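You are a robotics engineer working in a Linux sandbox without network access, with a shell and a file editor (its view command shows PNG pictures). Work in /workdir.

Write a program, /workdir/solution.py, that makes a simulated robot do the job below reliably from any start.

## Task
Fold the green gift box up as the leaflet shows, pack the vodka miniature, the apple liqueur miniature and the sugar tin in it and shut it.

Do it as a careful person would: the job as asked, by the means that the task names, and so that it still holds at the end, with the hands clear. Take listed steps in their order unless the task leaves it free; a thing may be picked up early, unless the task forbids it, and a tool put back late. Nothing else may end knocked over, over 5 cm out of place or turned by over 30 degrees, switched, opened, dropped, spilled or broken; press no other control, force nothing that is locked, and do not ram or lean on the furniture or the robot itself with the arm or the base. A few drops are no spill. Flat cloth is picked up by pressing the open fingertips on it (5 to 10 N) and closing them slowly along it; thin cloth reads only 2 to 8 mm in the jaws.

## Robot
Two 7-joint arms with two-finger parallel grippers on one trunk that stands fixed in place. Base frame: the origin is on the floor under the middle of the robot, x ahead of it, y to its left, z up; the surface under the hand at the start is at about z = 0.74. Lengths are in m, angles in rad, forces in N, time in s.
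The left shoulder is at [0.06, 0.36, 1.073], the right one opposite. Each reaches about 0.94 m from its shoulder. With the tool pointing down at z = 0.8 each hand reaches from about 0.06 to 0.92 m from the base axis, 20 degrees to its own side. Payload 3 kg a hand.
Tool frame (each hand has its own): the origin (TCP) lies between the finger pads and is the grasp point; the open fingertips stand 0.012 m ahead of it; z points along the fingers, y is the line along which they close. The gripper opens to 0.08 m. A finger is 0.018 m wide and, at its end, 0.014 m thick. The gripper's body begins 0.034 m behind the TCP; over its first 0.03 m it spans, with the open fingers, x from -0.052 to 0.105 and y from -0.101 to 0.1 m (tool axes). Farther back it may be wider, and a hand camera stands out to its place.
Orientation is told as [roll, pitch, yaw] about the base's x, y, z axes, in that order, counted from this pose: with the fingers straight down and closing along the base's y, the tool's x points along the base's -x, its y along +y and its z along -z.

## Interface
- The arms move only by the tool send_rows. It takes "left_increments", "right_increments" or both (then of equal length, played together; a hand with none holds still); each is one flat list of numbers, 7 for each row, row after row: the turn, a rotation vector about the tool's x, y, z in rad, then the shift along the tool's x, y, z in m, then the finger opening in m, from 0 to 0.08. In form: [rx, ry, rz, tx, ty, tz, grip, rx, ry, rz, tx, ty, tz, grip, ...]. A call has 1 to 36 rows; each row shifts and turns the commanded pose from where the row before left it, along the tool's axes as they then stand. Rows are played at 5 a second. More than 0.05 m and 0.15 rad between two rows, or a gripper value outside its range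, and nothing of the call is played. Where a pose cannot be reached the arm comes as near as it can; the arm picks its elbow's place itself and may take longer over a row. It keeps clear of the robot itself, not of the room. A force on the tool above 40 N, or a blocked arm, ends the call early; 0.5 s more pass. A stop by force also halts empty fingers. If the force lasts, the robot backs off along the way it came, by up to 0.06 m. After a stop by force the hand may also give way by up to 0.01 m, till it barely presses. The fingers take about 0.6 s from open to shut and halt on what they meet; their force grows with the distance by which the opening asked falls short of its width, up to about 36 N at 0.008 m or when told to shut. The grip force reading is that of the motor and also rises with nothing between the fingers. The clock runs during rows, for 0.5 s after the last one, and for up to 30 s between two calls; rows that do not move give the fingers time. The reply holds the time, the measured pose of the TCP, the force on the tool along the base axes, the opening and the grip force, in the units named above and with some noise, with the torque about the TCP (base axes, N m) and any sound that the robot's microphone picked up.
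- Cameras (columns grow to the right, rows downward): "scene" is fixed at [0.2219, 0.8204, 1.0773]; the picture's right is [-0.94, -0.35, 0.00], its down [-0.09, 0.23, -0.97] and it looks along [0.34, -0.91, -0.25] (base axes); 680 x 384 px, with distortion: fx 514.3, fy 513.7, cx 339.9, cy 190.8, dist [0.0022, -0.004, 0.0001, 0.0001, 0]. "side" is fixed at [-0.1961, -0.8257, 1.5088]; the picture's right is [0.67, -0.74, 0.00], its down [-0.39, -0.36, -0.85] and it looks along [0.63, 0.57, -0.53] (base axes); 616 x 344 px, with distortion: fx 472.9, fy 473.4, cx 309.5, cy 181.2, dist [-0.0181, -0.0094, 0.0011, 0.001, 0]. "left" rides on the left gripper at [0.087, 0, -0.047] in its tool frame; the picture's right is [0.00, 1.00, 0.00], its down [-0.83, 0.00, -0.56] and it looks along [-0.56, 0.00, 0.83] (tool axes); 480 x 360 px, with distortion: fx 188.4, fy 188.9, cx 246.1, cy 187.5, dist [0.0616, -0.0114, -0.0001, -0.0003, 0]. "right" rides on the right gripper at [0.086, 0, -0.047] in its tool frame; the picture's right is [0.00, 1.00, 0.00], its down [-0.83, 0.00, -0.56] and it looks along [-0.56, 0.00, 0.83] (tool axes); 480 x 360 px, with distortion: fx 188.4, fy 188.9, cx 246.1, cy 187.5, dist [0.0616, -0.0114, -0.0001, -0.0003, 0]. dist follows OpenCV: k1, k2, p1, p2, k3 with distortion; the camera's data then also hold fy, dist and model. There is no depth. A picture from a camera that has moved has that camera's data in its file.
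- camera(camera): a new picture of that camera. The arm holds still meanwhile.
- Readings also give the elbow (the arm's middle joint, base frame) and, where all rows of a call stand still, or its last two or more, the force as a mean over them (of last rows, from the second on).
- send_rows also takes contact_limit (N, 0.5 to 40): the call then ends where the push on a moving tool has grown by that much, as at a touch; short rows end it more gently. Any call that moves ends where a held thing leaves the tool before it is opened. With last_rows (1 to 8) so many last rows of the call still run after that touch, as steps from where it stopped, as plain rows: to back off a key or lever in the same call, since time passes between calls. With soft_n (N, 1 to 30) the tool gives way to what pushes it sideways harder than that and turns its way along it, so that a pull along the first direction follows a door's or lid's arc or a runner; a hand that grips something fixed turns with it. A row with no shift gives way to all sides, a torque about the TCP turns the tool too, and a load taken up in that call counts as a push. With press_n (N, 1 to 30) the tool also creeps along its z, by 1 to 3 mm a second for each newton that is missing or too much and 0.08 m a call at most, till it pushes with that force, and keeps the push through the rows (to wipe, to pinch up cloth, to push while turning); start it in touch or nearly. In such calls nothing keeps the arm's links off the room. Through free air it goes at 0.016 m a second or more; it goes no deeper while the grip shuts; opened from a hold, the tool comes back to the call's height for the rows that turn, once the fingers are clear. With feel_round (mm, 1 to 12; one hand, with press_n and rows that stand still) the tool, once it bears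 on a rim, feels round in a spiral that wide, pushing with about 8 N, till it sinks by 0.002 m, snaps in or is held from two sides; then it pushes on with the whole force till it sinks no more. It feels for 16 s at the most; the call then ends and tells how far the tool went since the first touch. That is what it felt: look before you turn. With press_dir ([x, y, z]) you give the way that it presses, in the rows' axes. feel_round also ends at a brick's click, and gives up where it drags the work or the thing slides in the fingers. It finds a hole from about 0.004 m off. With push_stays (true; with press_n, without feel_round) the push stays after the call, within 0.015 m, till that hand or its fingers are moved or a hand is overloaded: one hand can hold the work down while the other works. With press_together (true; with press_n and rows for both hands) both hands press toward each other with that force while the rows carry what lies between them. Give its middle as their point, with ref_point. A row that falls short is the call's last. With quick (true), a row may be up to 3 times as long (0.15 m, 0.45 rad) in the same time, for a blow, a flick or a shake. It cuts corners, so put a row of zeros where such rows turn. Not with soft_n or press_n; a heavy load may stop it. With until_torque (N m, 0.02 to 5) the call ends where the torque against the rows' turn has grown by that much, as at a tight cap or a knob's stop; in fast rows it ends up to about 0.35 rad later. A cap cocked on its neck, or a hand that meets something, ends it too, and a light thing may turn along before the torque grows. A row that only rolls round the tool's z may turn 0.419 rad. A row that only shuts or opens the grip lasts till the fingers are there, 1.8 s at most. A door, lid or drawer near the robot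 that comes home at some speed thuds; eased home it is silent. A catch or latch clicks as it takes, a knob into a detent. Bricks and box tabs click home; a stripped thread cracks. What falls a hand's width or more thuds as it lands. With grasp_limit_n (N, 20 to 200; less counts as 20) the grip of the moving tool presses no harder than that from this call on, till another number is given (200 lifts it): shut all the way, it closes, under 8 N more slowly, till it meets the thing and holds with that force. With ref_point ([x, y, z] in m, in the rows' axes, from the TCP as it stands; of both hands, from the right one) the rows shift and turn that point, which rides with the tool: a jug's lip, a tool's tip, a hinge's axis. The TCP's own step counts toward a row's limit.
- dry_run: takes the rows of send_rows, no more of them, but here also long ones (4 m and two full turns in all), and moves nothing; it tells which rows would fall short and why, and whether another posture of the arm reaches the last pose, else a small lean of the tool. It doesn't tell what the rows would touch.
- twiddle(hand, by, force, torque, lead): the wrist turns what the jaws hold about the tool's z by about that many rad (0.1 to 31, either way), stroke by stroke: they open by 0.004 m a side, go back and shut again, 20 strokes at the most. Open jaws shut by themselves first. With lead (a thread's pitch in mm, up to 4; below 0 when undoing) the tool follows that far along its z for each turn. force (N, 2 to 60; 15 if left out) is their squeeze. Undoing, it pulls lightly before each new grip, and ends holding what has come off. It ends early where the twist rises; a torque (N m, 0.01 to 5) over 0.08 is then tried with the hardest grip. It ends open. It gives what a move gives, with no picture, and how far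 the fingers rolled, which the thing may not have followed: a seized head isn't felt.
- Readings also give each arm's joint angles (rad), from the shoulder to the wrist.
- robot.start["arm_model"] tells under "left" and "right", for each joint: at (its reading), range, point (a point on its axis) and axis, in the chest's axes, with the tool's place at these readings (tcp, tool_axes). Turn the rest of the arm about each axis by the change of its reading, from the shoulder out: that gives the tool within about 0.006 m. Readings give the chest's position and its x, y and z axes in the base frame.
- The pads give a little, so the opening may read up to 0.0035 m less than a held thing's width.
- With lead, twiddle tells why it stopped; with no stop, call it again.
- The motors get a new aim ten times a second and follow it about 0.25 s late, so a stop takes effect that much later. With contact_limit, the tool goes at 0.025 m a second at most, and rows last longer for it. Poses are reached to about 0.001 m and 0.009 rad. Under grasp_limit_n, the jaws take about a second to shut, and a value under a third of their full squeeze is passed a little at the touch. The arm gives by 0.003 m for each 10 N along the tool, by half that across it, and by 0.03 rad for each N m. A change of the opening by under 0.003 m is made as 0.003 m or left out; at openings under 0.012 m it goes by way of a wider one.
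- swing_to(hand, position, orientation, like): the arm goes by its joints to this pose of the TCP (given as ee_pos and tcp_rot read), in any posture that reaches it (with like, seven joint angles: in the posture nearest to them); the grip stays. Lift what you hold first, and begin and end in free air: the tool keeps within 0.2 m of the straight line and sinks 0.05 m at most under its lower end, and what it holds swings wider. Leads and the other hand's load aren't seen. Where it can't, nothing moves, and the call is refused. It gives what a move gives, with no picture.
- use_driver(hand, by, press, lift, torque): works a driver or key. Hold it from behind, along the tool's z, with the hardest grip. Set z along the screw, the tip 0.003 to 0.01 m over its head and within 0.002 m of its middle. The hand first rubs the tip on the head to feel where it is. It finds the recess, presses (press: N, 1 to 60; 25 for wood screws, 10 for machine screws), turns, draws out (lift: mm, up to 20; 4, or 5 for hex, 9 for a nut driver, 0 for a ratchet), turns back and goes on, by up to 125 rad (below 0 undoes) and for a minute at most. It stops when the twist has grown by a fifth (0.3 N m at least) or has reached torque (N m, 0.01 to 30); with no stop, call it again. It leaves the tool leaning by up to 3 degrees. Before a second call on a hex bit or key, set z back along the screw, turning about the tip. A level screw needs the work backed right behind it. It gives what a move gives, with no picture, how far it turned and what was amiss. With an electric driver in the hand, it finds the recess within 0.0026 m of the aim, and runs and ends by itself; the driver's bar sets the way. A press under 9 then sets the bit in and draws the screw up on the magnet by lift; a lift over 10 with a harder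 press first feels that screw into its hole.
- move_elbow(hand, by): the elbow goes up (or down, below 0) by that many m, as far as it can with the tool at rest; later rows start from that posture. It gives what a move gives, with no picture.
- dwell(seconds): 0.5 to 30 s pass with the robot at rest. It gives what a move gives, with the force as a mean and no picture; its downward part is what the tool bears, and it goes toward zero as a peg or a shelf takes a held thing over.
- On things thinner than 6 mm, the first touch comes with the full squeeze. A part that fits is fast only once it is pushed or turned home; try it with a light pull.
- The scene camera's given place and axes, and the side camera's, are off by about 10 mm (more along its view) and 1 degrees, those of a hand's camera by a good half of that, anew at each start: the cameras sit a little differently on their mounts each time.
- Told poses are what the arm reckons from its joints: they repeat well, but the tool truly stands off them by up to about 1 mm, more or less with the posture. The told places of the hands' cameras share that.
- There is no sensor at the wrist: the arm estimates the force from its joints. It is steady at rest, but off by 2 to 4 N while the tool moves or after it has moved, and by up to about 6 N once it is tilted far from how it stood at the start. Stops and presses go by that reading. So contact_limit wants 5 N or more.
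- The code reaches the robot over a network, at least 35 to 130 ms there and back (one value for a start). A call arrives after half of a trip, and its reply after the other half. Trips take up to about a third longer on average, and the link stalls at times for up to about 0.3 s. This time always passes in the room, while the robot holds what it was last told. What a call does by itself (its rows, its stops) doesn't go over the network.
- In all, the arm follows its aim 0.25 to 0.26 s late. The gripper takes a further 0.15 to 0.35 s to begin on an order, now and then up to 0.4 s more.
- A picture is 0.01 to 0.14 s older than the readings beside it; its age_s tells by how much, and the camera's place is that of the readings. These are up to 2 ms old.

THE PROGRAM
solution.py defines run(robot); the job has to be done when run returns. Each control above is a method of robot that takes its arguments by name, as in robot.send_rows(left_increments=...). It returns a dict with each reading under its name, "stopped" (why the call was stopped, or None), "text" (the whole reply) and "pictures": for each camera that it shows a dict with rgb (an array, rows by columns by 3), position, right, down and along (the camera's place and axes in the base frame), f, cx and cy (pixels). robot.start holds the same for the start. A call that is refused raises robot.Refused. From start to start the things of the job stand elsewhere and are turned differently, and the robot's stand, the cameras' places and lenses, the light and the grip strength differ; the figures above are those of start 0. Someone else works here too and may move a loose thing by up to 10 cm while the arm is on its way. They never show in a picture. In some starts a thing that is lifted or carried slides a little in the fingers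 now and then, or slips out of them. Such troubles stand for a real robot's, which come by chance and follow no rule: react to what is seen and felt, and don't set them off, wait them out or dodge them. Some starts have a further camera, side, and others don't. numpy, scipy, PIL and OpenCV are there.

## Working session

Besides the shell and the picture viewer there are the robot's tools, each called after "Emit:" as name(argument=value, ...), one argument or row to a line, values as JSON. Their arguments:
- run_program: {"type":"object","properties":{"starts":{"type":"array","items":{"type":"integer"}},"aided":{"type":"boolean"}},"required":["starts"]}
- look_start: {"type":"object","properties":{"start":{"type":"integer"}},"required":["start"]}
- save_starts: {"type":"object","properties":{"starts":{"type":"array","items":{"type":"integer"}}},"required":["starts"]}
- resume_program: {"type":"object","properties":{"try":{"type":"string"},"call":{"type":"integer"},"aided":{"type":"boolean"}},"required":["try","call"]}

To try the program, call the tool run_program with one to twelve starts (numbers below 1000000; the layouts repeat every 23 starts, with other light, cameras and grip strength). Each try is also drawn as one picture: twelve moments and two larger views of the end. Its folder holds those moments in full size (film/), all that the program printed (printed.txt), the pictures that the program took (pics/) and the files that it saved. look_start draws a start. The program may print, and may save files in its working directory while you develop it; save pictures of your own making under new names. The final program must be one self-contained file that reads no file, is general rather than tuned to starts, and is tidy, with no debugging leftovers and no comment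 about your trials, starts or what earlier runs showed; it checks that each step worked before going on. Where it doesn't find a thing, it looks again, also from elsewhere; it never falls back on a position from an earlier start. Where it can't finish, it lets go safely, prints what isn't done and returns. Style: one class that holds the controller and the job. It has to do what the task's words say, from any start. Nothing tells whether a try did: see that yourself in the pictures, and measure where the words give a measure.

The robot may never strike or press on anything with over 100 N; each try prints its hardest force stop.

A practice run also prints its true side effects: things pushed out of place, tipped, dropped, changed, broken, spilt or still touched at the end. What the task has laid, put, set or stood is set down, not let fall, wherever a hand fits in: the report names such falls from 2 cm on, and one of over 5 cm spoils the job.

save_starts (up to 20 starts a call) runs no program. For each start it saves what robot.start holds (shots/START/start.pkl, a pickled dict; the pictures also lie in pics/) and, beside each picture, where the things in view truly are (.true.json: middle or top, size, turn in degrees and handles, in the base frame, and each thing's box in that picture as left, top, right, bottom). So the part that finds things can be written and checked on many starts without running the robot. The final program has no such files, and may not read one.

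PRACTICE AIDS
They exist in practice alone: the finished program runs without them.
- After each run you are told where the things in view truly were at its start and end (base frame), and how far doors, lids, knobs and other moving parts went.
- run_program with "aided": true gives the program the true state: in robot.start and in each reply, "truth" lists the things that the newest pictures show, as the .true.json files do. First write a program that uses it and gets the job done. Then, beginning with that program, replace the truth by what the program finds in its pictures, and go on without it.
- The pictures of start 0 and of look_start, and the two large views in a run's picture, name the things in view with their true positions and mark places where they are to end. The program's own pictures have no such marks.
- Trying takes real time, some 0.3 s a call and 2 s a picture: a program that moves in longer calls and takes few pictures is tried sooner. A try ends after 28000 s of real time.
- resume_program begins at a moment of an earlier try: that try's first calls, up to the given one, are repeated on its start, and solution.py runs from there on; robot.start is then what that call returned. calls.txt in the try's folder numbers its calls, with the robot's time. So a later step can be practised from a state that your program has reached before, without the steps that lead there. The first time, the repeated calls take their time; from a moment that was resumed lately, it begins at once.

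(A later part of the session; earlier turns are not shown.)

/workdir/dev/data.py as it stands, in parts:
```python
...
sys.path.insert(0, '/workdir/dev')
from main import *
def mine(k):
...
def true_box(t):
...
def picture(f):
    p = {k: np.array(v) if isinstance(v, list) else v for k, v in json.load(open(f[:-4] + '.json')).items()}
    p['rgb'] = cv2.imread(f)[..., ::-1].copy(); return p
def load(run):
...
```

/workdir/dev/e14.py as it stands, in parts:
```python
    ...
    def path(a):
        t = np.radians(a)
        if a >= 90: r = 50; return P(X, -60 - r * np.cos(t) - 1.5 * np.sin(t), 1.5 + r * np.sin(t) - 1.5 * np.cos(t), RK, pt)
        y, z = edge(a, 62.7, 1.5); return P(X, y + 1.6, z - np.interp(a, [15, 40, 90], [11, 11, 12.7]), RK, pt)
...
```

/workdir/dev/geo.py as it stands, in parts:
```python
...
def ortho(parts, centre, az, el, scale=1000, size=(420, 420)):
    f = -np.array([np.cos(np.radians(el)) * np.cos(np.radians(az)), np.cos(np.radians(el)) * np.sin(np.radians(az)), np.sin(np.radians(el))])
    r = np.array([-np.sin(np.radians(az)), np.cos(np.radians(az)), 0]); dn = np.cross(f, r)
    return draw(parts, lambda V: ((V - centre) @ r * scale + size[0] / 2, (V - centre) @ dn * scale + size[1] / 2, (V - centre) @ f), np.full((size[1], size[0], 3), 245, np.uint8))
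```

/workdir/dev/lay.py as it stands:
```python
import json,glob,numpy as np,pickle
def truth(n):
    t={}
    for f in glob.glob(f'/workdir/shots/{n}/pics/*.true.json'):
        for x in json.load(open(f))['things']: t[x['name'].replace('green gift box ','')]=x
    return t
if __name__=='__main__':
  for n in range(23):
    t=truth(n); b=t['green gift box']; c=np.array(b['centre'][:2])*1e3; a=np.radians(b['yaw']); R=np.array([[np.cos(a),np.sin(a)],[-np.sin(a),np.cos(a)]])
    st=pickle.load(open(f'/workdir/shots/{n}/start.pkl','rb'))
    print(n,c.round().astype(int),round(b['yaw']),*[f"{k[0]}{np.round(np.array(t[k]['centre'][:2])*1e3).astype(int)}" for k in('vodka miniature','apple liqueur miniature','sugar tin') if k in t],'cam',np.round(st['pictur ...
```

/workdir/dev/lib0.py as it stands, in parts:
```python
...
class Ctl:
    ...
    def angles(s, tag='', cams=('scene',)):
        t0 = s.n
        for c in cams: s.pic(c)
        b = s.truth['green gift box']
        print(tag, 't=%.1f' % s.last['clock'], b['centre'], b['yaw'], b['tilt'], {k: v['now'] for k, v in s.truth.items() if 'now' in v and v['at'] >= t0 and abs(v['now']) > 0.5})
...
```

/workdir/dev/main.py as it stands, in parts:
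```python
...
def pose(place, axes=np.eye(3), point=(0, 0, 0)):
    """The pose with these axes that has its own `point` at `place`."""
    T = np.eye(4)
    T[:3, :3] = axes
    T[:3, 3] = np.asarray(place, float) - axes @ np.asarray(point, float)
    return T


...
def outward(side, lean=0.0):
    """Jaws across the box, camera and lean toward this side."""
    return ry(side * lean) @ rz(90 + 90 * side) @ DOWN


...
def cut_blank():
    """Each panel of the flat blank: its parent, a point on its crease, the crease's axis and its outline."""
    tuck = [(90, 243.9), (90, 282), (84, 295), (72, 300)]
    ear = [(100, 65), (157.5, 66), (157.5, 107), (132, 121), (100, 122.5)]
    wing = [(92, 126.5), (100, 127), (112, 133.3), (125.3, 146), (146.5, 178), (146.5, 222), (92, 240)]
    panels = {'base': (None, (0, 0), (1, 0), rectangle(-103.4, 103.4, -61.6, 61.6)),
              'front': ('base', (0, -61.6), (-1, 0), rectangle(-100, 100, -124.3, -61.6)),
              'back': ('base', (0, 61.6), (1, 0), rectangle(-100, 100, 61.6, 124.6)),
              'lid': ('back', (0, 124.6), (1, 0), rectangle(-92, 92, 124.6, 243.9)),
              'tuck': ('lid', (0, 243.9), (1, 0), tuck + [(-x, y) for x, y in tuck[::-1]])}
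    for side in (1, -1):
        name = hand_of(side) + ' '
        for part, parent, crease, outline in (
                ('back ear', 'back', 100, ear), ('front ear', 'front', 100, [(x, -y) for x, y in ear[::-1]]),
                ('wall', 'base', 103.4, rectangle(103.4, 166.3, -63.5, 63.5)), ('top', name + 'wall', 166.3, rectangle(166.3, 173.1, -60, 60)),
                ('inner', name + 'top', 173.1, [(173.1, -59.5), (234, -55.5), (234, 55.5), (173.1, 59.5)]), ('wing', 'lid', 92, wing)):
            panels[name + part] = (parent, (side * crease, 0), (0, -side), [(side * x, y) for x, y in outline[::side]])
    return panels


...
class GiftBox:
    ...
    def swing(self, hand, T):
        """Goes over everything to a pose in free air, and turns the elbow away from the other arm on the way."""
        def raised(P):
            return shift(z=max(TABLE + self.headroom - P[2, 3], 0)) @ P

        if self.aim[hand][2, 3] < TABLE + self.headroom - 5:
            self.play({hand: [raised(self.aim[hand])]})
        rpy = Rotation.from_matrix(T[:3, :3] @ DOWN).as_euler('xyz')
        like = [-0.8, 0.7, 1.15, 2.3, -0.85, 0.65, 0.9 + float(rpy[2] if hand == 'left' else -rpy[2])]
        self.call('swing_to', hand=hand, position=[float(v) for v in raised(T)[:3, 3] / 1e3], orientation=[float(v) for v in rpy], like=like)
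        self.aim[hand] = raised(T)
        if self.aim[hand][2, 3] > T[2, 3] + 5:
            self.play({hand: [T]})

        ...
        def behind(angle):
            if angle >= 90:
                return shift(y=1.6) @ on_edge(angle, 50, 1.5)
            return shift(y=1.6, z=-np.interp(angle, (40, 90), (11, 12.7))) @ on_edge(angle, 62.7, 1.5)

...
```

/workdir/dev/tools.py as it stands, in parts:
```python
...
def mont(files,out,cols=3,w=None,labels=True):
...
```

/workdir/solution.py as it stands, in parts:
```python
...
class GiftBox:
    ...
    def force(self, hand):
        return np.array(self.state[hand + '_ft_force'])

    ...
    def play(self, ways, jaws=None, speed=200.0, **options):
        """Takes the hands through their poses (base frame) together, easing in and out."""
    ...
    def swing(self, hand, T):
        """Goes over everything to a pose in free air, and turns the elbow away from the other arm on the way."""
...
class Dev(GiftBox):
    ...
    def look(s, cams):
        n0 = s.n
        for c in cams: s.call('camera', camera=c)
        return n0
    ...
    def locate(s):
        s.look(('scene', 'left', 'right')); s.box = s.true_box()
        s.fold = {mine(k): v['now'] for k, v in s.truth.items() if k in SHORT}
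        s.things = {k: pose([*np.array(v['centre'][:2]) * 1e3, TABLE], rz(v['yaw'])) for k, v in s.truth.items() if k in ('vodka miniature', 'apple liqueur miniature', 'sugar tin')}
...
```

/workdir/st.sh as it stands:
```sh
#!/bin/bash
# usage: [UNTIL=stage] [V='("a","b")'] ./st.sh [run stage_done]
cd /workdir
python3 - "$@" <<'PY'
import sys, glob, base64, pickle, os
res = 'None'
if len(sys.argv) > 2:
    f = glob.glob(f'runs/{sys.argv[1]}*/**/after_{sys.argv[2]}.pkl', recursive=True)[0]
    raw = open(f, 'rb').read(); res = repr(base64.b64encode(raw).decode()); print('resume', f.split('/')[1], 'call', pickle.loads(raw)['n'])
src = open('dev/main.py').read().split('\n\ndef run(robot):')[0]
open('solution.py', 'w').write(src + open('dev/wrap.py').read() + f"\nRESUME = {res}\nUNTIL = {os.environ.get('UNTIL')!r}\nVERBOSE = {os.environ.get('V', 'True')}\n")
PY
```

View /workdir/v/m.png

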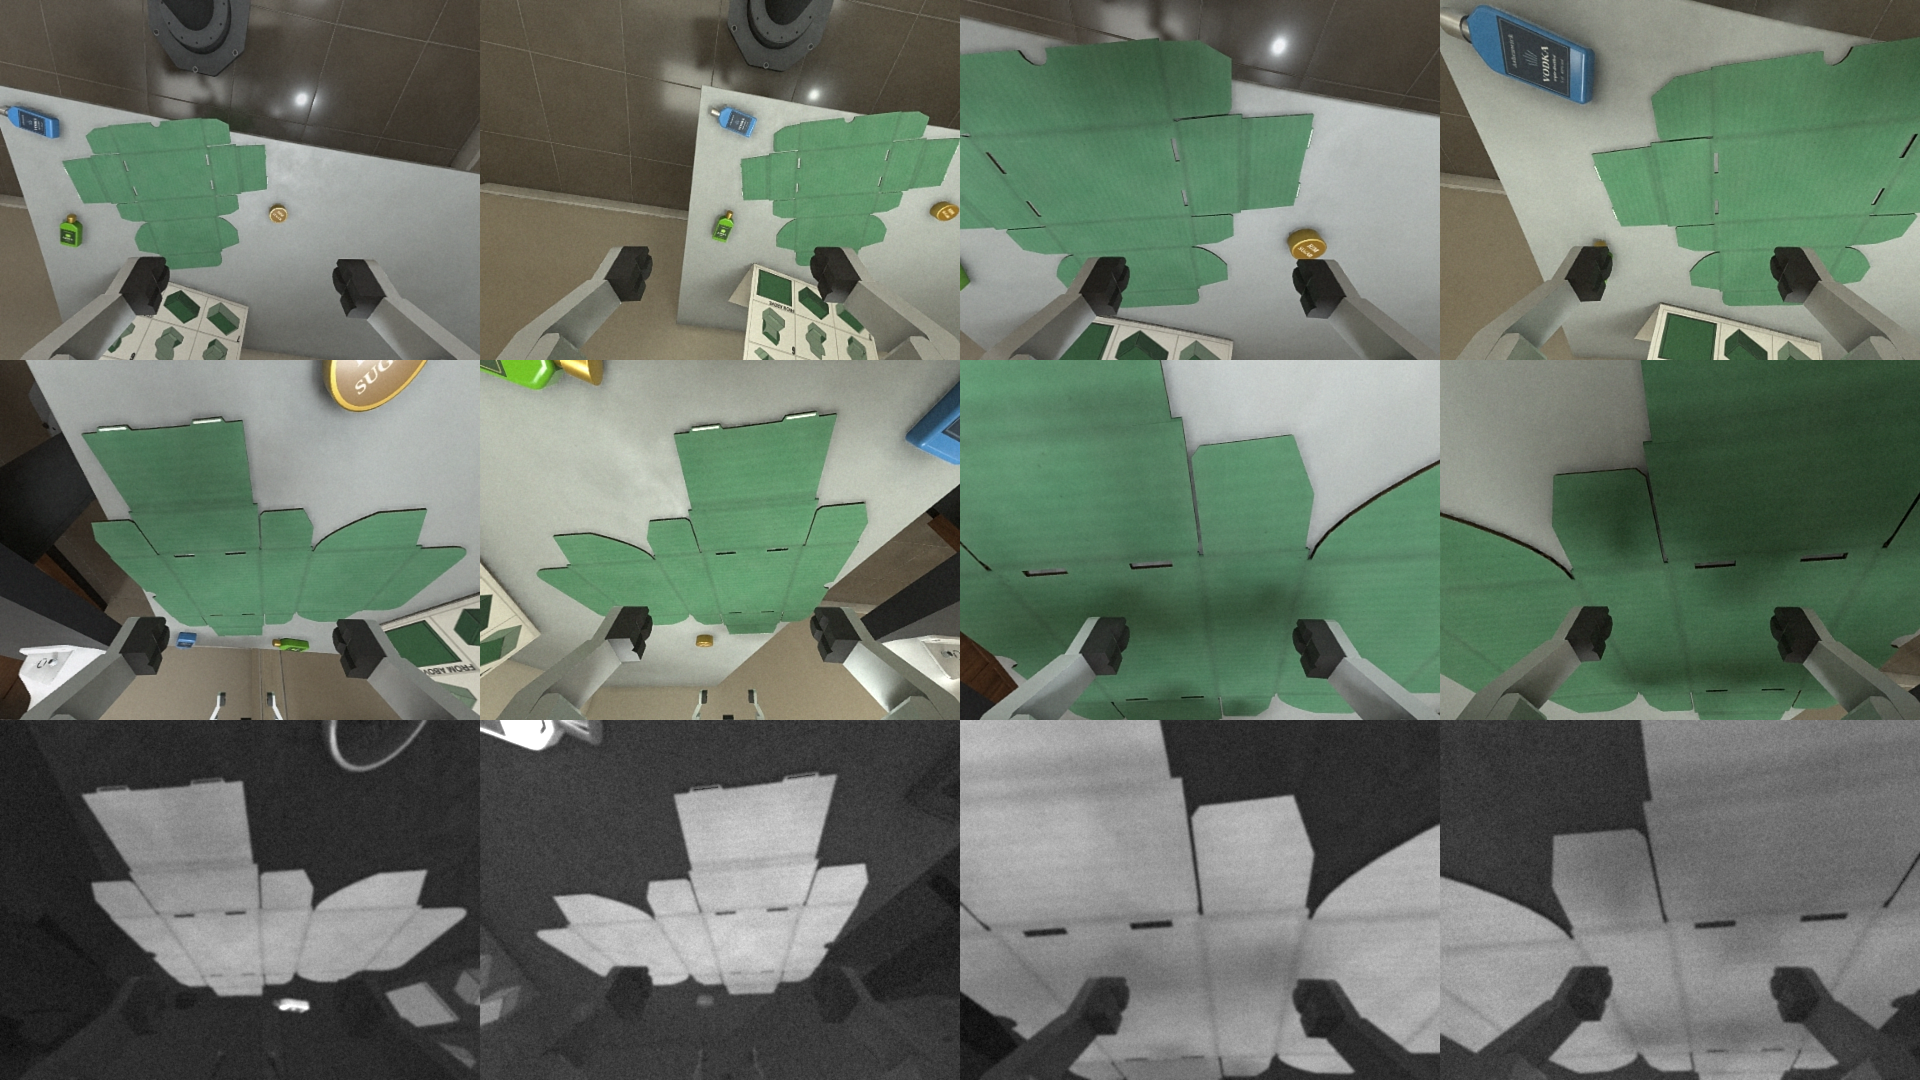

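```bash
cd /workdir && cat > dev/vis.py <<'EOF'
import re

import numpy as np
import cv2
from scipy.spatial.transform import Rotation

HANDS = ('left', 'right')
TABLE = 740.0
DOWN = np.diag([-1.0, 1.0, -1.0])


# ---------------------------------------------------------------------- poses (mm and degrees)

def turn(axis, degrees):
    return cv2.Rodrigues(np.radians(degrees) * np.asarray(axis, float))[0]


def rx(degrees):
    return turn((1, 0, 0), degrees)


def ry(degrees):
    return turn((0, 1, 0), degrees)


def rz(degrees):
    return turn((0, 0, 1), degrees)


def pose(place, axes=np.eye(3), point=(0, 0, 0)):
    """The pose with these axes that has its own `point` at `place`."""
    T = np.eye(4)
    T[:3, :3] = axes
    T[:3, 3] = np.asarray(place, float) - axes @ np.asarray(point, float)
    return T


def hinge(point, axes):
    return pose(point, axes, point)


def shift(x=0.0, y=0.0, z=0.0):
    return pose((x, y, z))


def on_table(x, y, yaw):
    return pose((x, y, TABLE), rz(yaw))


def moved(T, points):
    return np.asarray(points, float) @ T[:3, :3].T + T[:3, 3]


def inverse(T):
    return np.linalg.inv(T)


def twist(A, B):
    return Rotation.from_matrix(A[:3, :3].T @ B[:3, :3]).as_rotvec()


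def blend(A, B, s):
    return pose(A[:3, 3] + s * (B[:3, 3] - A[:3, 3]), A[:3, :3] @ Rotation.from_rotvec(s * twist(A, B)).as_matrix())


def polar(degrees):
    return np.array([np.cos(np.radians(degrees)), np.sin(np.radians(degrees))])


def wrap(degrees):
    return (degrees + 180) % 360 - 180


def steps(a, b, size):
    return np.linspace(a, b, int(np.ceil(abs(b - a) / size)) + 1)


def at_height(points, z):
    return np.c_[points, np.broadcast_to(z, len(points))]


def hand_of(side):
    return 'right' if side > 0 else 'left'


def outward(side, lean=0.0):
    """Jaws across the box, camera and lean toward this side."""
    return ry(side * lean) @ rz(90 + 90 * side) @ DOWN


ALONG = rz(90) @ DOWN


# ---------------------------------------------------------------------- the blank
# Its frame: the origin under the middle of the floor panel, x to the right, y toward the lid. The card is 3 mm thick.

def cut_blank():
    """Each panel's parent, a point on its crease, the crease's axis and its outline, counter-clockwise."""
    def both(half):
        return half + [(-x, y) for x, y in half[::-1]]

    def across(half):
        return [(x, -y) for x, y in half] + half[::-1]

    ear = [(100, 65), (157.5, 66), (157.5, 107), (132, 121), (100, 122.5)]
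    wing = [(92, 126.5), (100, 127), (112, 133.3), (125.3, 146), (146.5, 178), (146.5, 222), (92, 240)]
    panels = {'base': (None, (0, 0), (1, 0), both([(103.4, -61.6), (103.4, 61.6)])),
              'front': ('base', (0, -61.6), (-1, 0), both([(100, -124.3), (100, -61.6)])),
              'back': ('base', (0, 61.6), (1, 0), both([(100, 61.6), (100, 124.6)])),
              'lid': ('back', (0, 124.6), (1, 0), both([(92, 124.6), (92, 243.9)])),
              'tuck': ('lid', (0, 243.9), (1, 0), both([(90, 243.9), (90, 282), (84, 295), (72, 300)]))}
    for side in (1, -1):
        name = hand_of(side) + ' '
        for part, parent, crease, outline in (
                ('back ear', 'back', 100, ear),
                ('front ear', 'front', 100, [(x, -y) for x, y in ear[::-1]]),
                ('wall', 'base', 103.4, across([(103.4, 63.5), (166.3, 63.5)])),
                ('top', name + 'wall', 166.3, across([(166.3, 60), (173.1, 60)])),
                ('inner', name + 'top', 173.1, across([(173.1, 59.5), (234, 55.5)])),
                ('wing', 'lid', 92, wing)):
            panels[name + part] = (parent, (side * crease, 0), (0, -side), [(side * x, y) for x, y in outline[::side]])
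    return panels


PANELS = cut_blank()
NAMES = list(PANELS)
PLACE = ('x', 'y', 'yaw')
MOUNTS = {h: [f'{h} camera {i}' for i in range(6)] for h in HANDS}


def panel_poses(shape):
    """Where each panel's flat coordinates lie in the box's frame, with the creases at these angles."""
    poses = {}
    for name, (parent, point, axis, _) in PANELS.items():
        poses[name] = poses[parent] @ hinge((*point, 1.5), turn((*axis, 0), shape.get(name, 0))) if parent else np.eye(4)
    return poses


def placed(shape):
    return on_table(*(shape[k] for k in PLACE)) @ np.array(list(panel_poses(shape).values()))


def sides_of(outline):
    """The corners of a convex outline, its sides and their outward normals."""
    corners = np.array(outline, float)
    sides = np.roll(corners, -1, axis=0) - corners
    return corners, sides, sides[:, ::-1] * (1, -1) / np.linalg.norm(sides, axis=1)[:, None]


BOUNDS = [(normals.T, (corners * normals).sum(1)) for corners, _, normals in (sides_of(p[3]) for p in PANELS.values())]


def within(panel, points, margin=0.0):
    normals, offsets = BOUNDS[panel]
    return (points @ normals - offsets < margin).all(-1)


def rim_points():
    """Points round each panel: the panel, the place, the outward normal and the panel beyond (-1 at a cut edge)."""
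    rim = []
    for i, (name, (parent, _, _, outline)) in enumerate(PANELS.items()):
        joined = [j for j, other in enumerate(NAMES) if other == parent or PANELS[other][0] == name]
        for corner, side, normal in zip(*sides_of(outline)):
            count = max(round(np.linalg.norm(side) / 5), 1)
            for point in corner + np.outer((np.arange(count) + 0.5) / count, side):
                rim.append((i, point, normal, next((j for j in joined if within(j, point + 0.3 * normal)), -1)))
    return [np.array(column) for column in zip(*rim)]


RIM_PANEL, RIM_POINT, RIM_NORMAL, RIM_BEYOND = rim_points()


# ---------------------------------------------------------------------- seeing the box

def eye_of(view, shape):
    """The camera's pose, with its mount as calibrated."""
    mount = np.array([shape.get(k, 0.0) for k in MOUNTS.get(view['name'], range(6))])
    return view['pose'] @ pose(mount[:3], turn(mount[3:], 1))


def project(view, eye, points):
    local = (points - eye[:3, 3]) @ eye[:3, :3]
    flat = local[..., :2] / np.maximum(local[..., 2:], 2)
    r2 = np.minimum((flat ** 2).sum(-1, keepdims=True), 3)
    return flat * (1 + view['dist'][0] * r2 + view['dist'][1] * r2 ** 2) * view['focal'] + view['centre']


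def sample(image, pixels):
    return cv2.remap(image, pixels.astype(np.float32), None, cv2.INTER_LINEAR, borderMode=cv2.BORDER_REPLICATE)


def in_frame(view, pixels, margin=4):
    return ((pixels > margin) & (pixels < np.array(view['green'].shape[::-1]) - 1 - margin)).all(-1)


def behind_hands(view, eye, points):
    """Which of these points a part of either hand hides."""
    hidden = np.zeros(len(points), bool)
    for hand, (T, width) in view['hands'].items():
        parts = [((-34, -103, -110), (34, 103, -32)), ((-56, -92, -420), (56, 92, -100)), ((-54, -30, -92), (-30, 30, -42))]
        parts += [((30, -20, -95), (114, 20, -38))] * (hand != view['name'])
        for s in (1, -1):
            parts += [((-11, s * (width / 2 - 2), -15), (11, s * (width / 2 + 18), 14)), ((-12, s * (width / 2 + 3), -34), (12, s * (width / 2 + 28), -12))]
        source = moved(inverse(T), eye[:3, 3])
        rays = moved(inverse(T), points) - source + 1e-9
        for part in parts:
            ends = (np.array(part)[:, None] - source) / rays
            hidden |= np.maximum(ends.min(0).max(1), 0) < np.minimum(ends.max(0).min(1), 1)
    return hidden


def edges_in(view, shape):
    """The card's edges that this view should show: panel, place on it, pixel, outward normal, and whether only green lies behind."""
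    eye, poses = eye_of(view, shape), placed(shape)
    T, cut = poses[RIM_PANEL], RIM_BEYOND < 0
    source = np.einsum('ni,nij->nj', eye[:3, 3] - T[:, :3, 3], T[:, :3, :3])
    out = at_height(RIM_NORMAL, 0)
    along, sight = np.cross((0, 0, 1), out), source - at_height(RIM_POINT, 1.5)
    sight /= np.linalg.norm(sight, axis=1)[:, None]
    away = np.cross(along, sight) * np.sign(sight[:, 2:])
    away /= np.linalg.norm(away, axis=1)[:, None] + 1e-9
    onward = np.einsum('nki,nkj,nj->ni', T[:, :3, :3], poses[RIM_BEYOND][:, :3, :3], out)
    local = at_height(RIM_POINT, 1.5) + 1.5 * np.where(cut[:, None], np.sign(sight) * (0, 0, 1), away)
    world = np.einsum('nij,nj->ni', T[:, :3, :3], local) + T[:, :3, 3]
    pixel = project(view, eye, world)
    tangent = project(view, eye, world + np.einsum('nij,nj->ni', T[:, :3, :3], along)) - pixel
    size = np.linalg.norm(tangent, axis=1) + 1e-9
    normal = tangent[:, ::-1] * (-1, 1) * np.sign(sight[:, 2:]) / size[:, None]
    keep = in_frame(view, pixel) & (cut | ((onward * away).sum(1) < -0.05)) & (np.abs(sight[:, 2]) > 0.1)
    keep[keep] = ~behind_hands(view, eye, world[keep])
    backed = np.zeros(len(keep), bool)
    for j, P in enumerate(poses):
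        start = moved(inverse(P), eye[:3, 3])
        ray = moved(inverse(P), world) - start
        share = (1.5 - start[2]) / (ray[:, 2] + 1e-9)
        met = within(j, start[:2] + share[:, None] * ray[:, :2], 1.5) & (share > 0) & (RIM_PANEL != j) & (RIM_BEYOND != j)
        gap = (share - 1) * np.linalg.norm(ray, axis=1)
        keep &= ~(met & (gap < 4))
        backed |= met
    backed &= ~(cut & ((out * sight).sum(1) * size > 0.4))
    return [a[keep] for a in (RIM_PANEL, local, pixel, normal, backed, np.minimum(size, 1))]


def find_edges(view, pixel, normal, backed, reach):
    """How far along each normal the green changes most like a card's edge, and how clearly."""
    offsets = np.arange(-reach - 2, reach + 3)
    line = pixel[:, None] + offsets[:, None] * normal[:, None]
    tangent = (normal[:, ::-1] * (1, -1))[:, None]
    profile = np.mean([sample(view['green'], line + t * tangent) for t in (-2.4, -1.2, 0, 1.2, 2.4)], axis=0)
    fall = profile[:, :-2] - profile[:, 2:]
    fall[backed] = np.abs(fall[backed])
    before, peak, after = fall[:, :-2], fall[:, 1:-1], fall[:, 2:]
    level = np.maximum(profile[:, :-4], profile[:, 4:])
    clear = np.clip((peak - 3) / (0.3 * np.maximum(level, 12)) - 0.3, 0, 1) * (peak >= before) * (peak > after) * (profile[:, :-4] > 7)
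    best = (clear * np.exp(-(offsets[2:-2] / reach) ** 2)).argmax(1)[:, None]
    before, peak, after, clear = (np.take_along_axis(a, best, 1)[:, 0] for a in (before, peak, after, clear))
    return best[:, 0] - reach + np.clip((after - before) / np.maximum(2 * (2 * peak - before - after), 1e-6), -0.5, 0.5), clear


def fit(views, guess, doubt, reaches=(10, 7, 5, 3, 2, 2)):
    """Fits the values named in `doubt` to the edges in the views. Returns the shape, the share of edges found and the doubt left."""
    shape, keys = dict(guess), list(doubt)
    firmness = 1 / np.array([doubt[k] for k in keys]) ** 2
    for reach in reaches:
        nudged = [dict(shape, **{k: shape.get(k, 0) + 0.05}) for k in keys]
        poses = [placed(other) for other in nudged]
        rows = []
        for view in views:
            panel, local, pixel, normal, backed, size = edges_in(view, shape)
            if len(panel):
                slopes = [((project(view, eye_of(view, other), np.einsum('nij,nj->ni', P[panel, :3, :3], local) + P[panel, :3, 3]) - pixel) * normal).sum(1) / 0.05
                          for other, P in zip(nudged, poses)]
                rows.append((np.array(slopes).T, *find_edges(view, pixel, normal, backed, reach), size, backed))
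        if not rows:
            return shape, 0.0, doubt
        slopes, offset, clear, size, backed = (np.concatenate(column) for column in zip(*rows))
        step = np.zeros(len(keys))
        for scale in np.geomspace(reach, max(reach / 8, 0.4), 8):
            weight = 0.5 * clear * size / (1 + ((offset - slopes @ step) / (1.5 * scale)) ** 2) ** 2 / scale ** 2
            normal_matrix = slopes.T @ (slopes * weight[:, None]) + np.diag(firmness)
            step = np.linalg.solve(normal_matrix, slopes.T @ (weight * offset) - firmness * [shape.get(k, 0) - guess.get(k, 0) for k in keys])
        shape.update({k: shape.get(k, 0) + d for k, d in zip(keys, step)})
    found = (clear > 0.3) & (np.abs(offset - slopes @ step) < 1.5)
    return shape, (found * size)[~backed].sum() / (size[~backed].sum() + 5), dict(zip(keys, np.sqrt(np.diag(np.linalg.inv(normal_matrix)))))


def make_view(name, picture, hands):
    rgb = np.asarray(picture['rgb'], np.float32)
    axes = Rotation.from_matrix(np.array([picture[k] for k in ('right', 'down', 'along')]).T).as_matrix()
    return {'name': name, 'hands': hands, 'rgb': rgb, 'green': cv2.GaussianBlur(rgb @ np.float32([-0.5, 1, -0.5]), (0, 0), 0.6),
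            'pose': pose(np.array(picture['position']) * 1e3, axes), 'dist': picture.get('dist', (0, 0)),
            'focal': (picture['f'], picture.get('fy', picture['f'])), 'centre': (picture['cx'], picture['cy'])}
EOF
sed -i 's/^from main import \*/from vis import */' dev/data.py && cat >> dev/data.py <<'EOF'
def hands_of(st):
    return {h: (pose(np.array(st[h + '_ee_pos']) * 1e3, Rotation.from_euler('xyz', st[h + '_tcp_rot']).as_matrix() @ DOWN), st[h + '_grip_width'] * 1e3) for h in HANDS}
def view(o): return make_view(o['camera'], picture(o['file']), hands_of(o['state']))
def shape_of(o):
    T = o['true']; return dict(o['folds'], x=T[0, 3], y=T[1, 3], yaw=np.degrees(np.arctan2(T[1, 0], T[0, 0])))
def draw(v, shape, z=2):
    im = cv2.resize(np.clip(v['rgb'][..., ::-1], 0, 255).astype('u1'), None, fx=z, fy=z, interpolation=cv2.INTER_CUBIC)
    panel, local, pixel, normal, backed, size = edges_in(v, shape)
    if not len(panel): return im
    off, clear = find_edges(v, pixel, normal, backed, 2)
    for p, n, b, o, c in zip(pixel, normal, backed, off, clear):
        q = (p + .5) * z - .5; good = c > .3 and abs(o) < 1.5
        cv2.line(im, tuple((q * 16).astype(int)), tuple(((q + 3 * n) * 16).astype(int)), ((0, 255, 255) if not b else (255, 255, 0)) if good else ((0, 0, 255) if not b else (255, 0, 255)), 1, cv2.LINE_AA, 4)
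    return im
EOF
cat > /tmp/a.py <<'EOF'
import sys,time; sys.path.insert(0,'dev')
from data import *; from tools import mont
np.set_printoptions(precision=2,suppress=True,linewidth=200)
acc=0;wsum=0
xs=np.arange(-5,245,.25); ys=np.arange(305,-130,-.25); X,Y=np.meshgrid(xs,ys)
for r in ('13','9','6','16'):
    O=[v for v in load('054_start'+r) if v['tag']=='cal']; V=[view(o) for o in O]; g=shape_of(O[0])
    d={'x':10,'y':10,'yaw':3}; d.update({k:(6 if i<3 else .7) for h in HANDS for i,k in enumerate(MOUNTS[h])})
    t=time.time(); s,q,sd=fit(V[:2],g,d); s,q,sd=fit(V,s,d)
    print(r,round(q,2),np.array([s[k]-g[k] for k in PLACE]),*[np.array([s[k] for k in MOUNTS[h]]) for h in HANDS],round(time.time()-t,2))
    for v in V[2:]:
      for sg in (1,-1):
        P=moved(placed(s)[0],np.stack([sg*X,Y,X*0+3],-1)); eye=eye_of(v,s); px=project(v,eye,P)
        dist=np.linalg.norm(P-eye[:3,3],axis=-1); w=in_frame(v,px)*(px[...,1]<235)*((eye[2,3]-743)/dist**2)**4
        acc=acc+sample(v['green'],px)*w/np.percentile(v['green'],85); wsum=wsum+w
im=np.clip(acc/wsum*200+20,0,255).astype('u1'); np.save('/tmp/ortho.npy',acc/wsum); im=cv2.cvtColor(im,cv2.COLOR_GRAY2BGR)
for p in PANELS.values(): cv2.polylines(im,[np.int32((np.array(p[3])*(1,-1)+(5,305))*4)],True,(0,0,255),1)
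cv2.imwrite('v/o.png',cv2.rotate(im,cv2.ROTATE_90_CLOCKWISE))
mont([draw(v,s) for v in V[2:]],'v/m.png',3,640)
EOF
python3 /tmp/a.py
```

```text
13 0.83 [ 0.23  0.45 -0.1 ] [-1.6   0.22  5.83 -0.07 -0.43 -0.5 ] [-0.42  4.03  2.89 -0.32 -0.23 -0.01] 0.49
9 0.8 [0.48 0.02 0.1 ] [-3.2  -5.26 -6.1  -0.82  0.11  0.4 ] [ 0.03 -0.46  3.09 -0.42  0.53 -0.62] 0.51
6 0.82 [-0.37 -0.59  0.03] [ 3.96  1.87 -8.23 -0.39  0.23 -0.71] [ -3.46  -7.26 -16.4   -0.47  -0.06   0.12] 0.5
16 0.81 [0.65 0.31 0.05] [ 2.43  3.28  7.32  0.53  0.53 -0.34] [ 2.54  1.79  2.97 -0.04  0.42 -0.18] 0.45/tmp/a.py:16: RuntimeWarning: invalid value encountered in divide
  im=np.clip(acc/wsum*200+20,0,255).astype('u1'); np.save('/tmp/ortho.npy',acc/wsum); im=cv2.cvtColor(im,cv2.COLOR_GRAY2BGR)
/tmp/a.py:16: RuntimeWarning: invalid value encountered in cast
  im=np.clip(acc/wsum*200+20,0,255).astype('u1'); np.save('/tmp/ortho.npy',acc/wsum); im=cv2.cvtColor(im,cv2.COLOR_GRAY2BGR)
```

View /workdir/v/o.png

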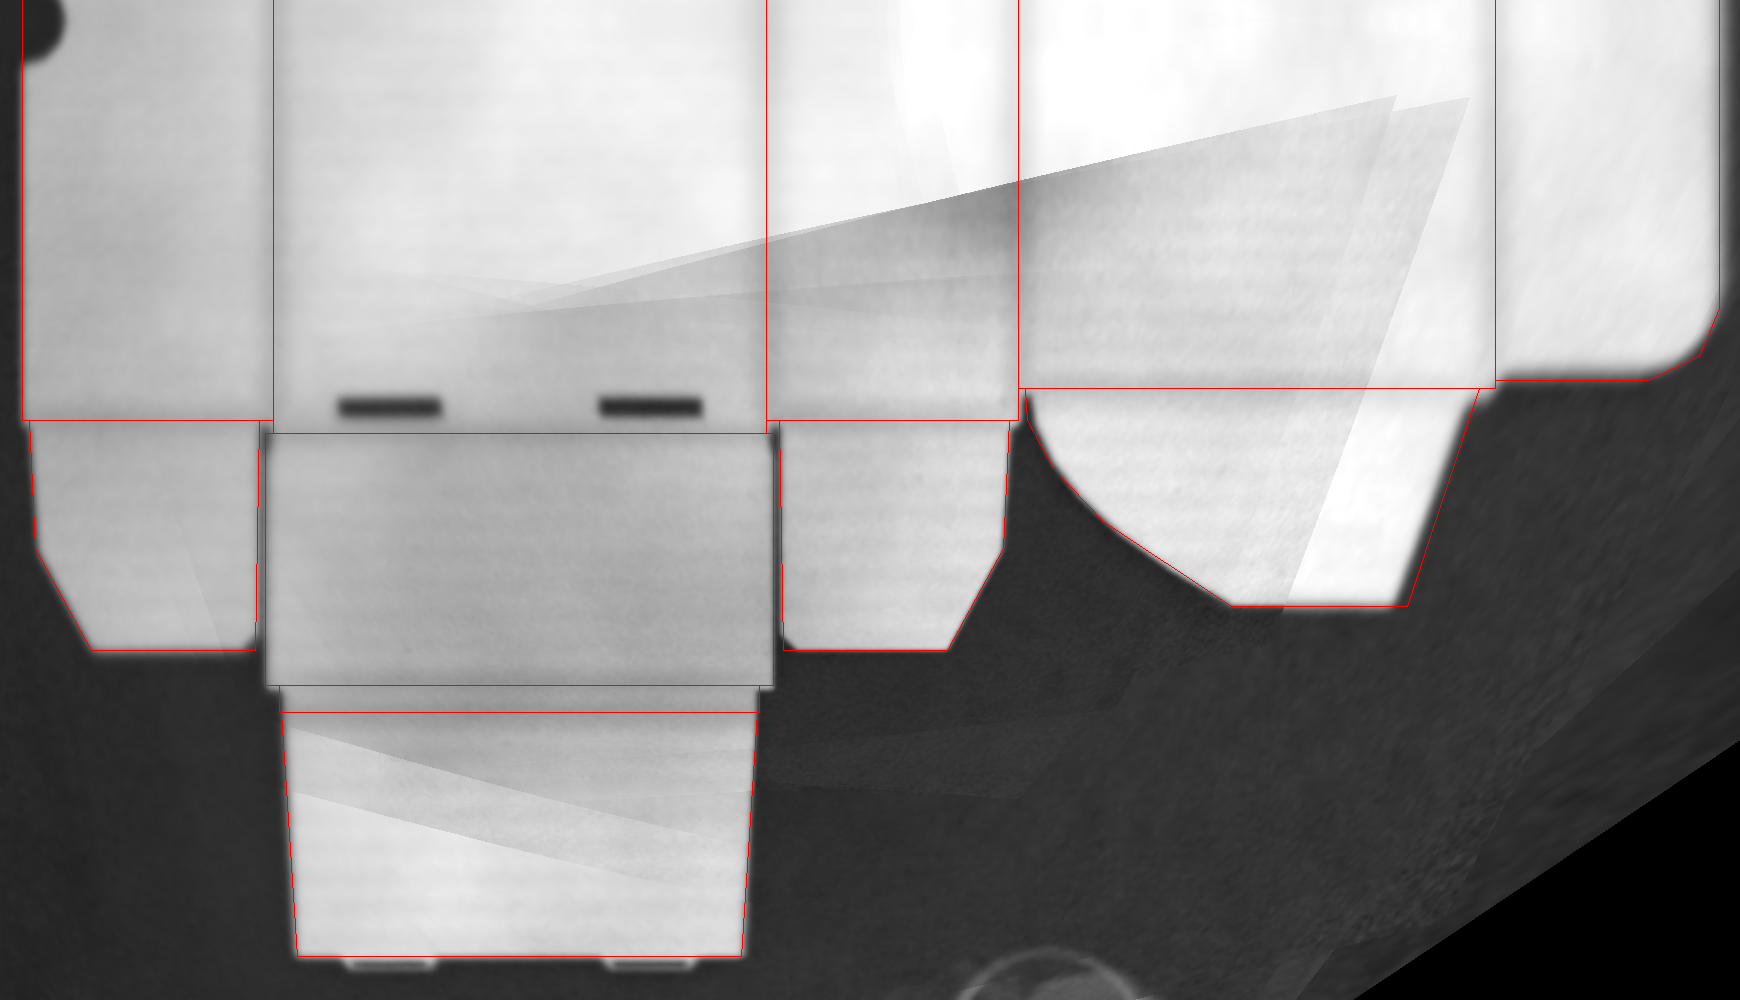

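```bash
cd /workdir && cat > /tmp/b.py <<'EOF'
import sys; sys.path.insert(0,'dev')
from data import *
im=np.nan_to_num(np.load('/tmp/ortho.npy')).astype('f')
def off(p,n):
    d=np.arange(-4,4.01,.1); t=np.array([-n[1],n[0]])
    q=p+d[None,:,None]*n+np.linspace(-1.5,1.5,7)[:,None,None]*t
    pr=sample(im,(q*(1,-1)+(5,305))*4).mean(0); g=pr[:-6]-pr[6:]; i=g.argmax(); w=np.maximum(g-g[i]*.6,0)*(abs(np.arange(len(g))-i)<15); return (d[3:-3]*w).sum()/w.sum()
for k in ('front','tuck','right back ear','right front ear','right wall','right top','right inner','right wing'):
    for c,s,n in zip(*sides_of(PANELS[k][3])):
        ps=[c+a*s for a in (.15,.5,.85)]
        if k in('front','tuck') and abs(s[0])>100: ps=[np.array([x,c[1]]) for x in (20,45,65)]
        if min(p[0] for p in ps)<0: continue
        if any(within(j,ps[1]+.3*n) for j in range(len(NAMES))): continue
        print(k,c,c+s,[np.round(p+off(p,n)*n,1).tolist() for p in ps],[round(off(p,n),1) for p in ps])
for p,n in (((94.5,32),(1,0)),((99.3,32),(-1,0)),((97,20),(0,1)),((97,45.5),(0,-1)),((94.5,-32),(1,0)),((99.3,-32),(-1,0)),((97,-20),(0,-1)),((97,-45.5),(0,1))):
    p=np.array(p,float);n=np.array(n,float); print((p+off(p,n)*n).round(1))
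EOF
python3 /tmp/b.py | sed 's/np.float64//g'
```

```text
front [-100.  -124.3] [ 100.  -124.3] [[20.0, -124.4], [45.0, -124.4], [65.0, -124.4]] [(0.1), (0.1), (0.1)]
tuck [ 90.  243.9] [ 90. 282.] [[89.2, 249.6], [88.3, 263.0], [88.2, 276.3]] [(-0.8), (-1.7), (-1.8)]
tuck [ 90. 282.] [ 84. 295.] [[87.2, 283.1], [86.1, 288.1], [83.0, 292.2]] [(-2.0), (-1.0), (-2.1)]
tuck [ 84. 295.] [ 72. 300.] [[81.4, 293.9], [77.7, 296.8], [73.6, 298.8]] [(-2.0), (-0.8), (-0.5)]
tuck [ 72. 300.] [-72. 300.] [[20.0, 301.0], [45.0, 300.7], [65.0, 300.5]] [(1.0), (0.7), (0.5)]
right back ear [100.  65.] [157.5  66. ] [[108.6, 65.5], [128.8, 65.4], [148.9, 65.4]] [(-0.3), (0.1), (0.5)]
right back ear [157.5  66. ] [157.5 107. ] [[157.4, 72.2], [157.5, 86.5], [157.5, 100.8]] [(-0.1), (-0.0), (-0.0)]
right back ear [157.5 107. ] [132. 121.] [[153.6, 109.1], [144.7, 114.0], [135.8, 118.9]] [(-0.1), (-0.0), (-0.0)]
right back ear [132. 121.] [100.  122.5] [[127.2, 121.0], [116.0, 121.8], [104.8, 122.6]] [(-0.2), (0.1), (0.3)]
right front ear [ 100.  -122.5] [ 132. -121.] [[104.8, -122.2], [116.0, -121.4], [127.2, -120.6]] [(-0.1), (-0.4), (-0.6)]
right front ear [ 132. -121.] [ 157.5 -107. ] [[135.7, -118.7], [144.6, -113.8], [153.6, -108.9]] [(-0.3), (-0.3), (-0.2)]
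right front ear [ 157.5 -107. ] [157.5 -66. ] [[157.8, -100.8], [157.7, -86.5], [157.3, -72.2]] [(0.3), (0.2), (-0.2)]
right front ear [157.5 -66. ] [100. -65.] [[148.9, -65.5], [128.8, -65.4], [108.6, -65.3]] [(0.4), (0.1), (-0.1)]
right wall [103.4 -63.5] [166.3 -63.5] [[112.8, -62.8], [134.9, -63.1], [156.9, -63.4]] [(-0.7), (-0.4), (-0.1)]
right wall [166.3  63.5] [103.4  63.5] [[156.9, 63.5], [134.9, 63.4], [112.8, 63.3]] [(0.0), (-0.1), (-0.2)]
right top [166.3 -60. ] [173.1 -60. ] [[167.3, -63.1], [169.7, -59.1], [172.1, -59.1]] [(3.1), (-0.9), (-0.9)]
right top [173.1  60. ] [166.3  60. ] [[172.1, 59.3], [169.7, 59.3], [167.3, 63.4]] [(-0.7), (-0.7), (3.4)]
right inner [173.1 -59.5] [234.  -55.5] [[182.2, -58.6], [203.5, -57.5], [224.9, -56.4]] [(-0.3), (-0.0), (0.3)]
right inner [234.  -55.5] [234.   55.5] [[235.0, -38.8], [234.3, 0.0], [235.0, 38.8]] [(1.0), (0.3), (1.0)]
right inner [234.   55.5] [173.1  59.5] [[224.9, 56.4], [203.6, 57.6], [182.2, 58.8]] [(0.3), (0.1), (-0.1)]
right wing [ 92.  126.5] [100. 127.] [[93.1, 128.2], [95.9, 128.3], [98.7, 128.7]] [(-1.6), (-1.6), (-1.8)]
right wing [100. 127.] [112.  133.3] [[101.1, 129.2], [105.5, 131.1], [109.8, 133.2]] [(-1.4), (-1.0), (-0.9)]
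right wing [112.  133.3] [125.3 146. ] [[113.5, 135.8], [118.6, 139.7], [123.0, 144.4]] [(-0.8), (-0.1), (-0.4)]
right wing [125.3 146. ] [146.5 178. ] [[128.7, 150.6], [136.6, 161.6], [143.3, 173.2]] [(0.3), (0.8), (-0.0)]
right wing [146.5 178. ] [146.5 222. ] [[146.2, 184.6], [146.4, 200.0], [146.6, 215.4]] [(-0.3), (-0.1), (0.1)]
right wing [146.5 222. ] [ 92. 240.] [[137.4, 221.9], [118.5, 228.7], [99.5, 235.4]] [(-3.0), (-2.4), (-2.0)]
[94.4 32. ]
[99.1 32. ]
[97.  19.9]
[97.  45.8]
[ 94.3 -32. ]
[ 99.2 -32. ]
[ 97.  -19.4]
[ 97.  -45.3]
```

```bash
cd /workdir && python3 - <<'EOF'
s=open('dev/vis.py').read()
s=s.replace("ear = [(100, 65), (157.5, 66), (157.5, 107), (132, 121), (100, 122.5)]","ear = [(100, 65.4), (154, 65.4), (157.5, 69), (157.5, 107), (132, 120.7), (100, 122.6)]")
s=s.replace("wing = [(92, 126.5), (100, 127), (112, 133.3), (125.3, 146), (146.5, 178), (146.5, 222), (92, 240)]","wing = [(92, 128), (100, 128.8), (110, 133.3), (119, 139.9), (128.7, 150.6), (136.6, 161.6), (146.4, 178.5), (146.4, 218.7), (92, 238.1)]")
s=s.replace("[(90, 243.9), (90, 282), (84, 295), (72, 300)]","[(88.3, 243.9), (88.3, 282), (86, 289), (81.5, 294.5), (75, 298.7), (67, 300.5)]")
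s=s.replace("(103.4, 63.5), (166.3, 63.5)","(103.4, 63.3), (166.3, 63.3)").replace("(166.3, 60), (173.1, 60)","(166.3, 59.2), (173.1, 59.2)").replace("(173.1, 59.5), (234, 55.5)","(173.1, 59.2), (234.2, 55.9)").replace("-124.3","-124.4")
s=s.replace("""        for corner, side, normal in zip(*sides_of(outline)):
            count""","""        holes = [[(x + u, y + v) for u, v in both([(2.4, 12.9), (2.4, -12.9)])] for x in (-96.8, 96.8) for y in (-32.6, 32.6)] if not parent else []
        for corner, side, normal in (edge for loop in [outline] + holes for edge in zip(*sides_of(loop))):
            count""")
s=s.replace('''def cut_blank():
    """Each panel's parent, a point on its crease, the crease's axis and its outline, counter-clockwise."""
    def both(half):
        return half + [(-x, y) for x, y in half[::-1]]

    def across(half):
        return [(x, -y) for x, y in half] + half[::-1]

''','''def both(half):
    return half + [(-x, y) for x, y in half[::-1]]


def across(half):
    return [(x, -y) for x, y in half] + half[::-1]


def cut_blank():
    """Each panel's parent, a point on its crease, the crease's axis and its outline, counter-clockwise."""
''')
open('dev/vis.py','w').write(s)
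EOF
python3 /tmp/a.py 2>/dev/null; python3 -c "
import sys; sys.path.insert(0,'dev')
from lay import *
t=truth(9)
for k in ('gift box leaflet','vodka miniature','apple liqueur miniature','sugar tin','inside'): print(t.get(k))
from data import load
print(load('054_start9')[-1]['truth'].get('gift box leaflet'))"
cat > dev/x3.py <<'EOF'

def run(robot):
    s = Dev(robot); s.locate()
    def hands(frames, z): return {hand_of(side): [F @ pose((side * 110, 0, z), outward(side), (0, 0, 12)) for F in frames] for side in (-1, 1)}
    first = True
    try:
      for d, a, z, v in (((0, 50), 0, 1, 40), ((0, -50), 0, 1, 150), ((0, 50), 0, -1, 80), ((0, 0), 20, 1, 40), ((0, 0), -20, 1, 150), ((0, 0), 20, -1, 80), ((0, 0), -20, 2, 80), ((-30, 0), 0, 1, 80)):
        B = s.box; hub = (B @ (0, 20, 0, 1))[:3]
        fr = [pose(hub + t * np.r_[d, 0], rz(-90 + (t - .5) * a)) for t in np.linspace(0, 1, 5)]
        if first:
            for h, w in hands(fr[:1], 200).items(): s.swing(h, w[0])
            first = False
        s.play(hands(fr[:1], 8), {h: 40 for h in HANDS})
        s.play(hands(fr[:1], z), speed=15); f0 = [s.force(h) for h in HANDS]
        s.play(hands(fr[1:], z), speed=v); f1 = [s.force(h) for h in HANDS]
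        s.play(hands(fr[-1:], 60))
        s.look(('left', 'scene')); s.box = s.true_box()
        print(d, a, z, v, '->', (s.box @ (0, 20, 0, 1))[:2] - hub[:2], np.degrees(twist(B, s.box)[2]).round(1), *f0, *f1)
    except Trouble as e: print(e)
EOF
./st.sh && cat dev/x3.py >> solution.py && python3 dev/fake.py 9 4
```

```text
13 0.82 [ 0.21  0.39 -0.09] [-1.9   0.3   5.64 -0.06 -0.39 -0.48] [-0.26  3.83  2.88 -0.35 -0.25 -0.04] 0.54
9 0.79 [ 0.41 -0.11  0.04] [-3.24 -5.19 -6.19 -0.81  0.09  0.45] [ 0.49 -0.85  2.88 -0.45  0.48 -0.63] 0.6
6 0.83 [-0.4  -0.65  0.01] [ 3.72  1.92 -8.34 -0.4   0.25 -0.64] [ -3.24  -7.46 -16.45  -0.48  -0.09   0.08] 0.52
16 0.82 [ 0.54  0.28 -0.02] [ 2.37  3.7   7.17  0.59  0.52 -0.26] [ 2.94  1.42  2.91 -0.06  0.38 -0.21] 0.51
{'name': 'gift box leaflet', 'centre': [0.858, -0.023, 0.873], 'size': [0.42, 0.193, 0.265], 'yaw': -96.0, 'tilt': 0, 'foot_top_z': [0.74, 1.005], 'box': [-15, 210, 224, 382]}
{'name': 'vodka miniature', 'centre': [0.359, -0.191, 0.75], 'size': [0.042, 0.096, 0.02], 'yaw': 85.0, 'tilt': 0, 'foot_top_z': [0.74, 0.76]}
{'name': 'apple liqueur miniature', 'centre': [0.572, -0.144, 0.75], 'size': [0.042, 0.096, 0.02], 'yaw': 51.0, 'tilt': 0, 'foot_top_z': [0.74, 0.76], 'box': [-12, 103, 14, 163]}
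{'name': 'sugar tin', 'centre': [0.734, 0.337, 0.749], 'size': [0.047, 0.047, 0.019], 'yaw': 168.0, 'tilt': 0, 'foot_top_z': [0.74, 0.759], 'box': [277, 198, 300, 220]}
{'name': 'green gift box inside', 'top': [0.419, 0.116, 0.743], 'size': [0.162, 0.096], 'yaw': -86.0}
{'name': 'gift box leaflet', 'centre': [0.858, -0.023, 0.873], 'size': [0.42, 0.193, 0.265], 'yaw': -96.0, 'tilt': 0, 'foot_top_z': [0.74, 1.005], 'at': 4}

9 calls 53 t 68


4 calls 53 t 68
```

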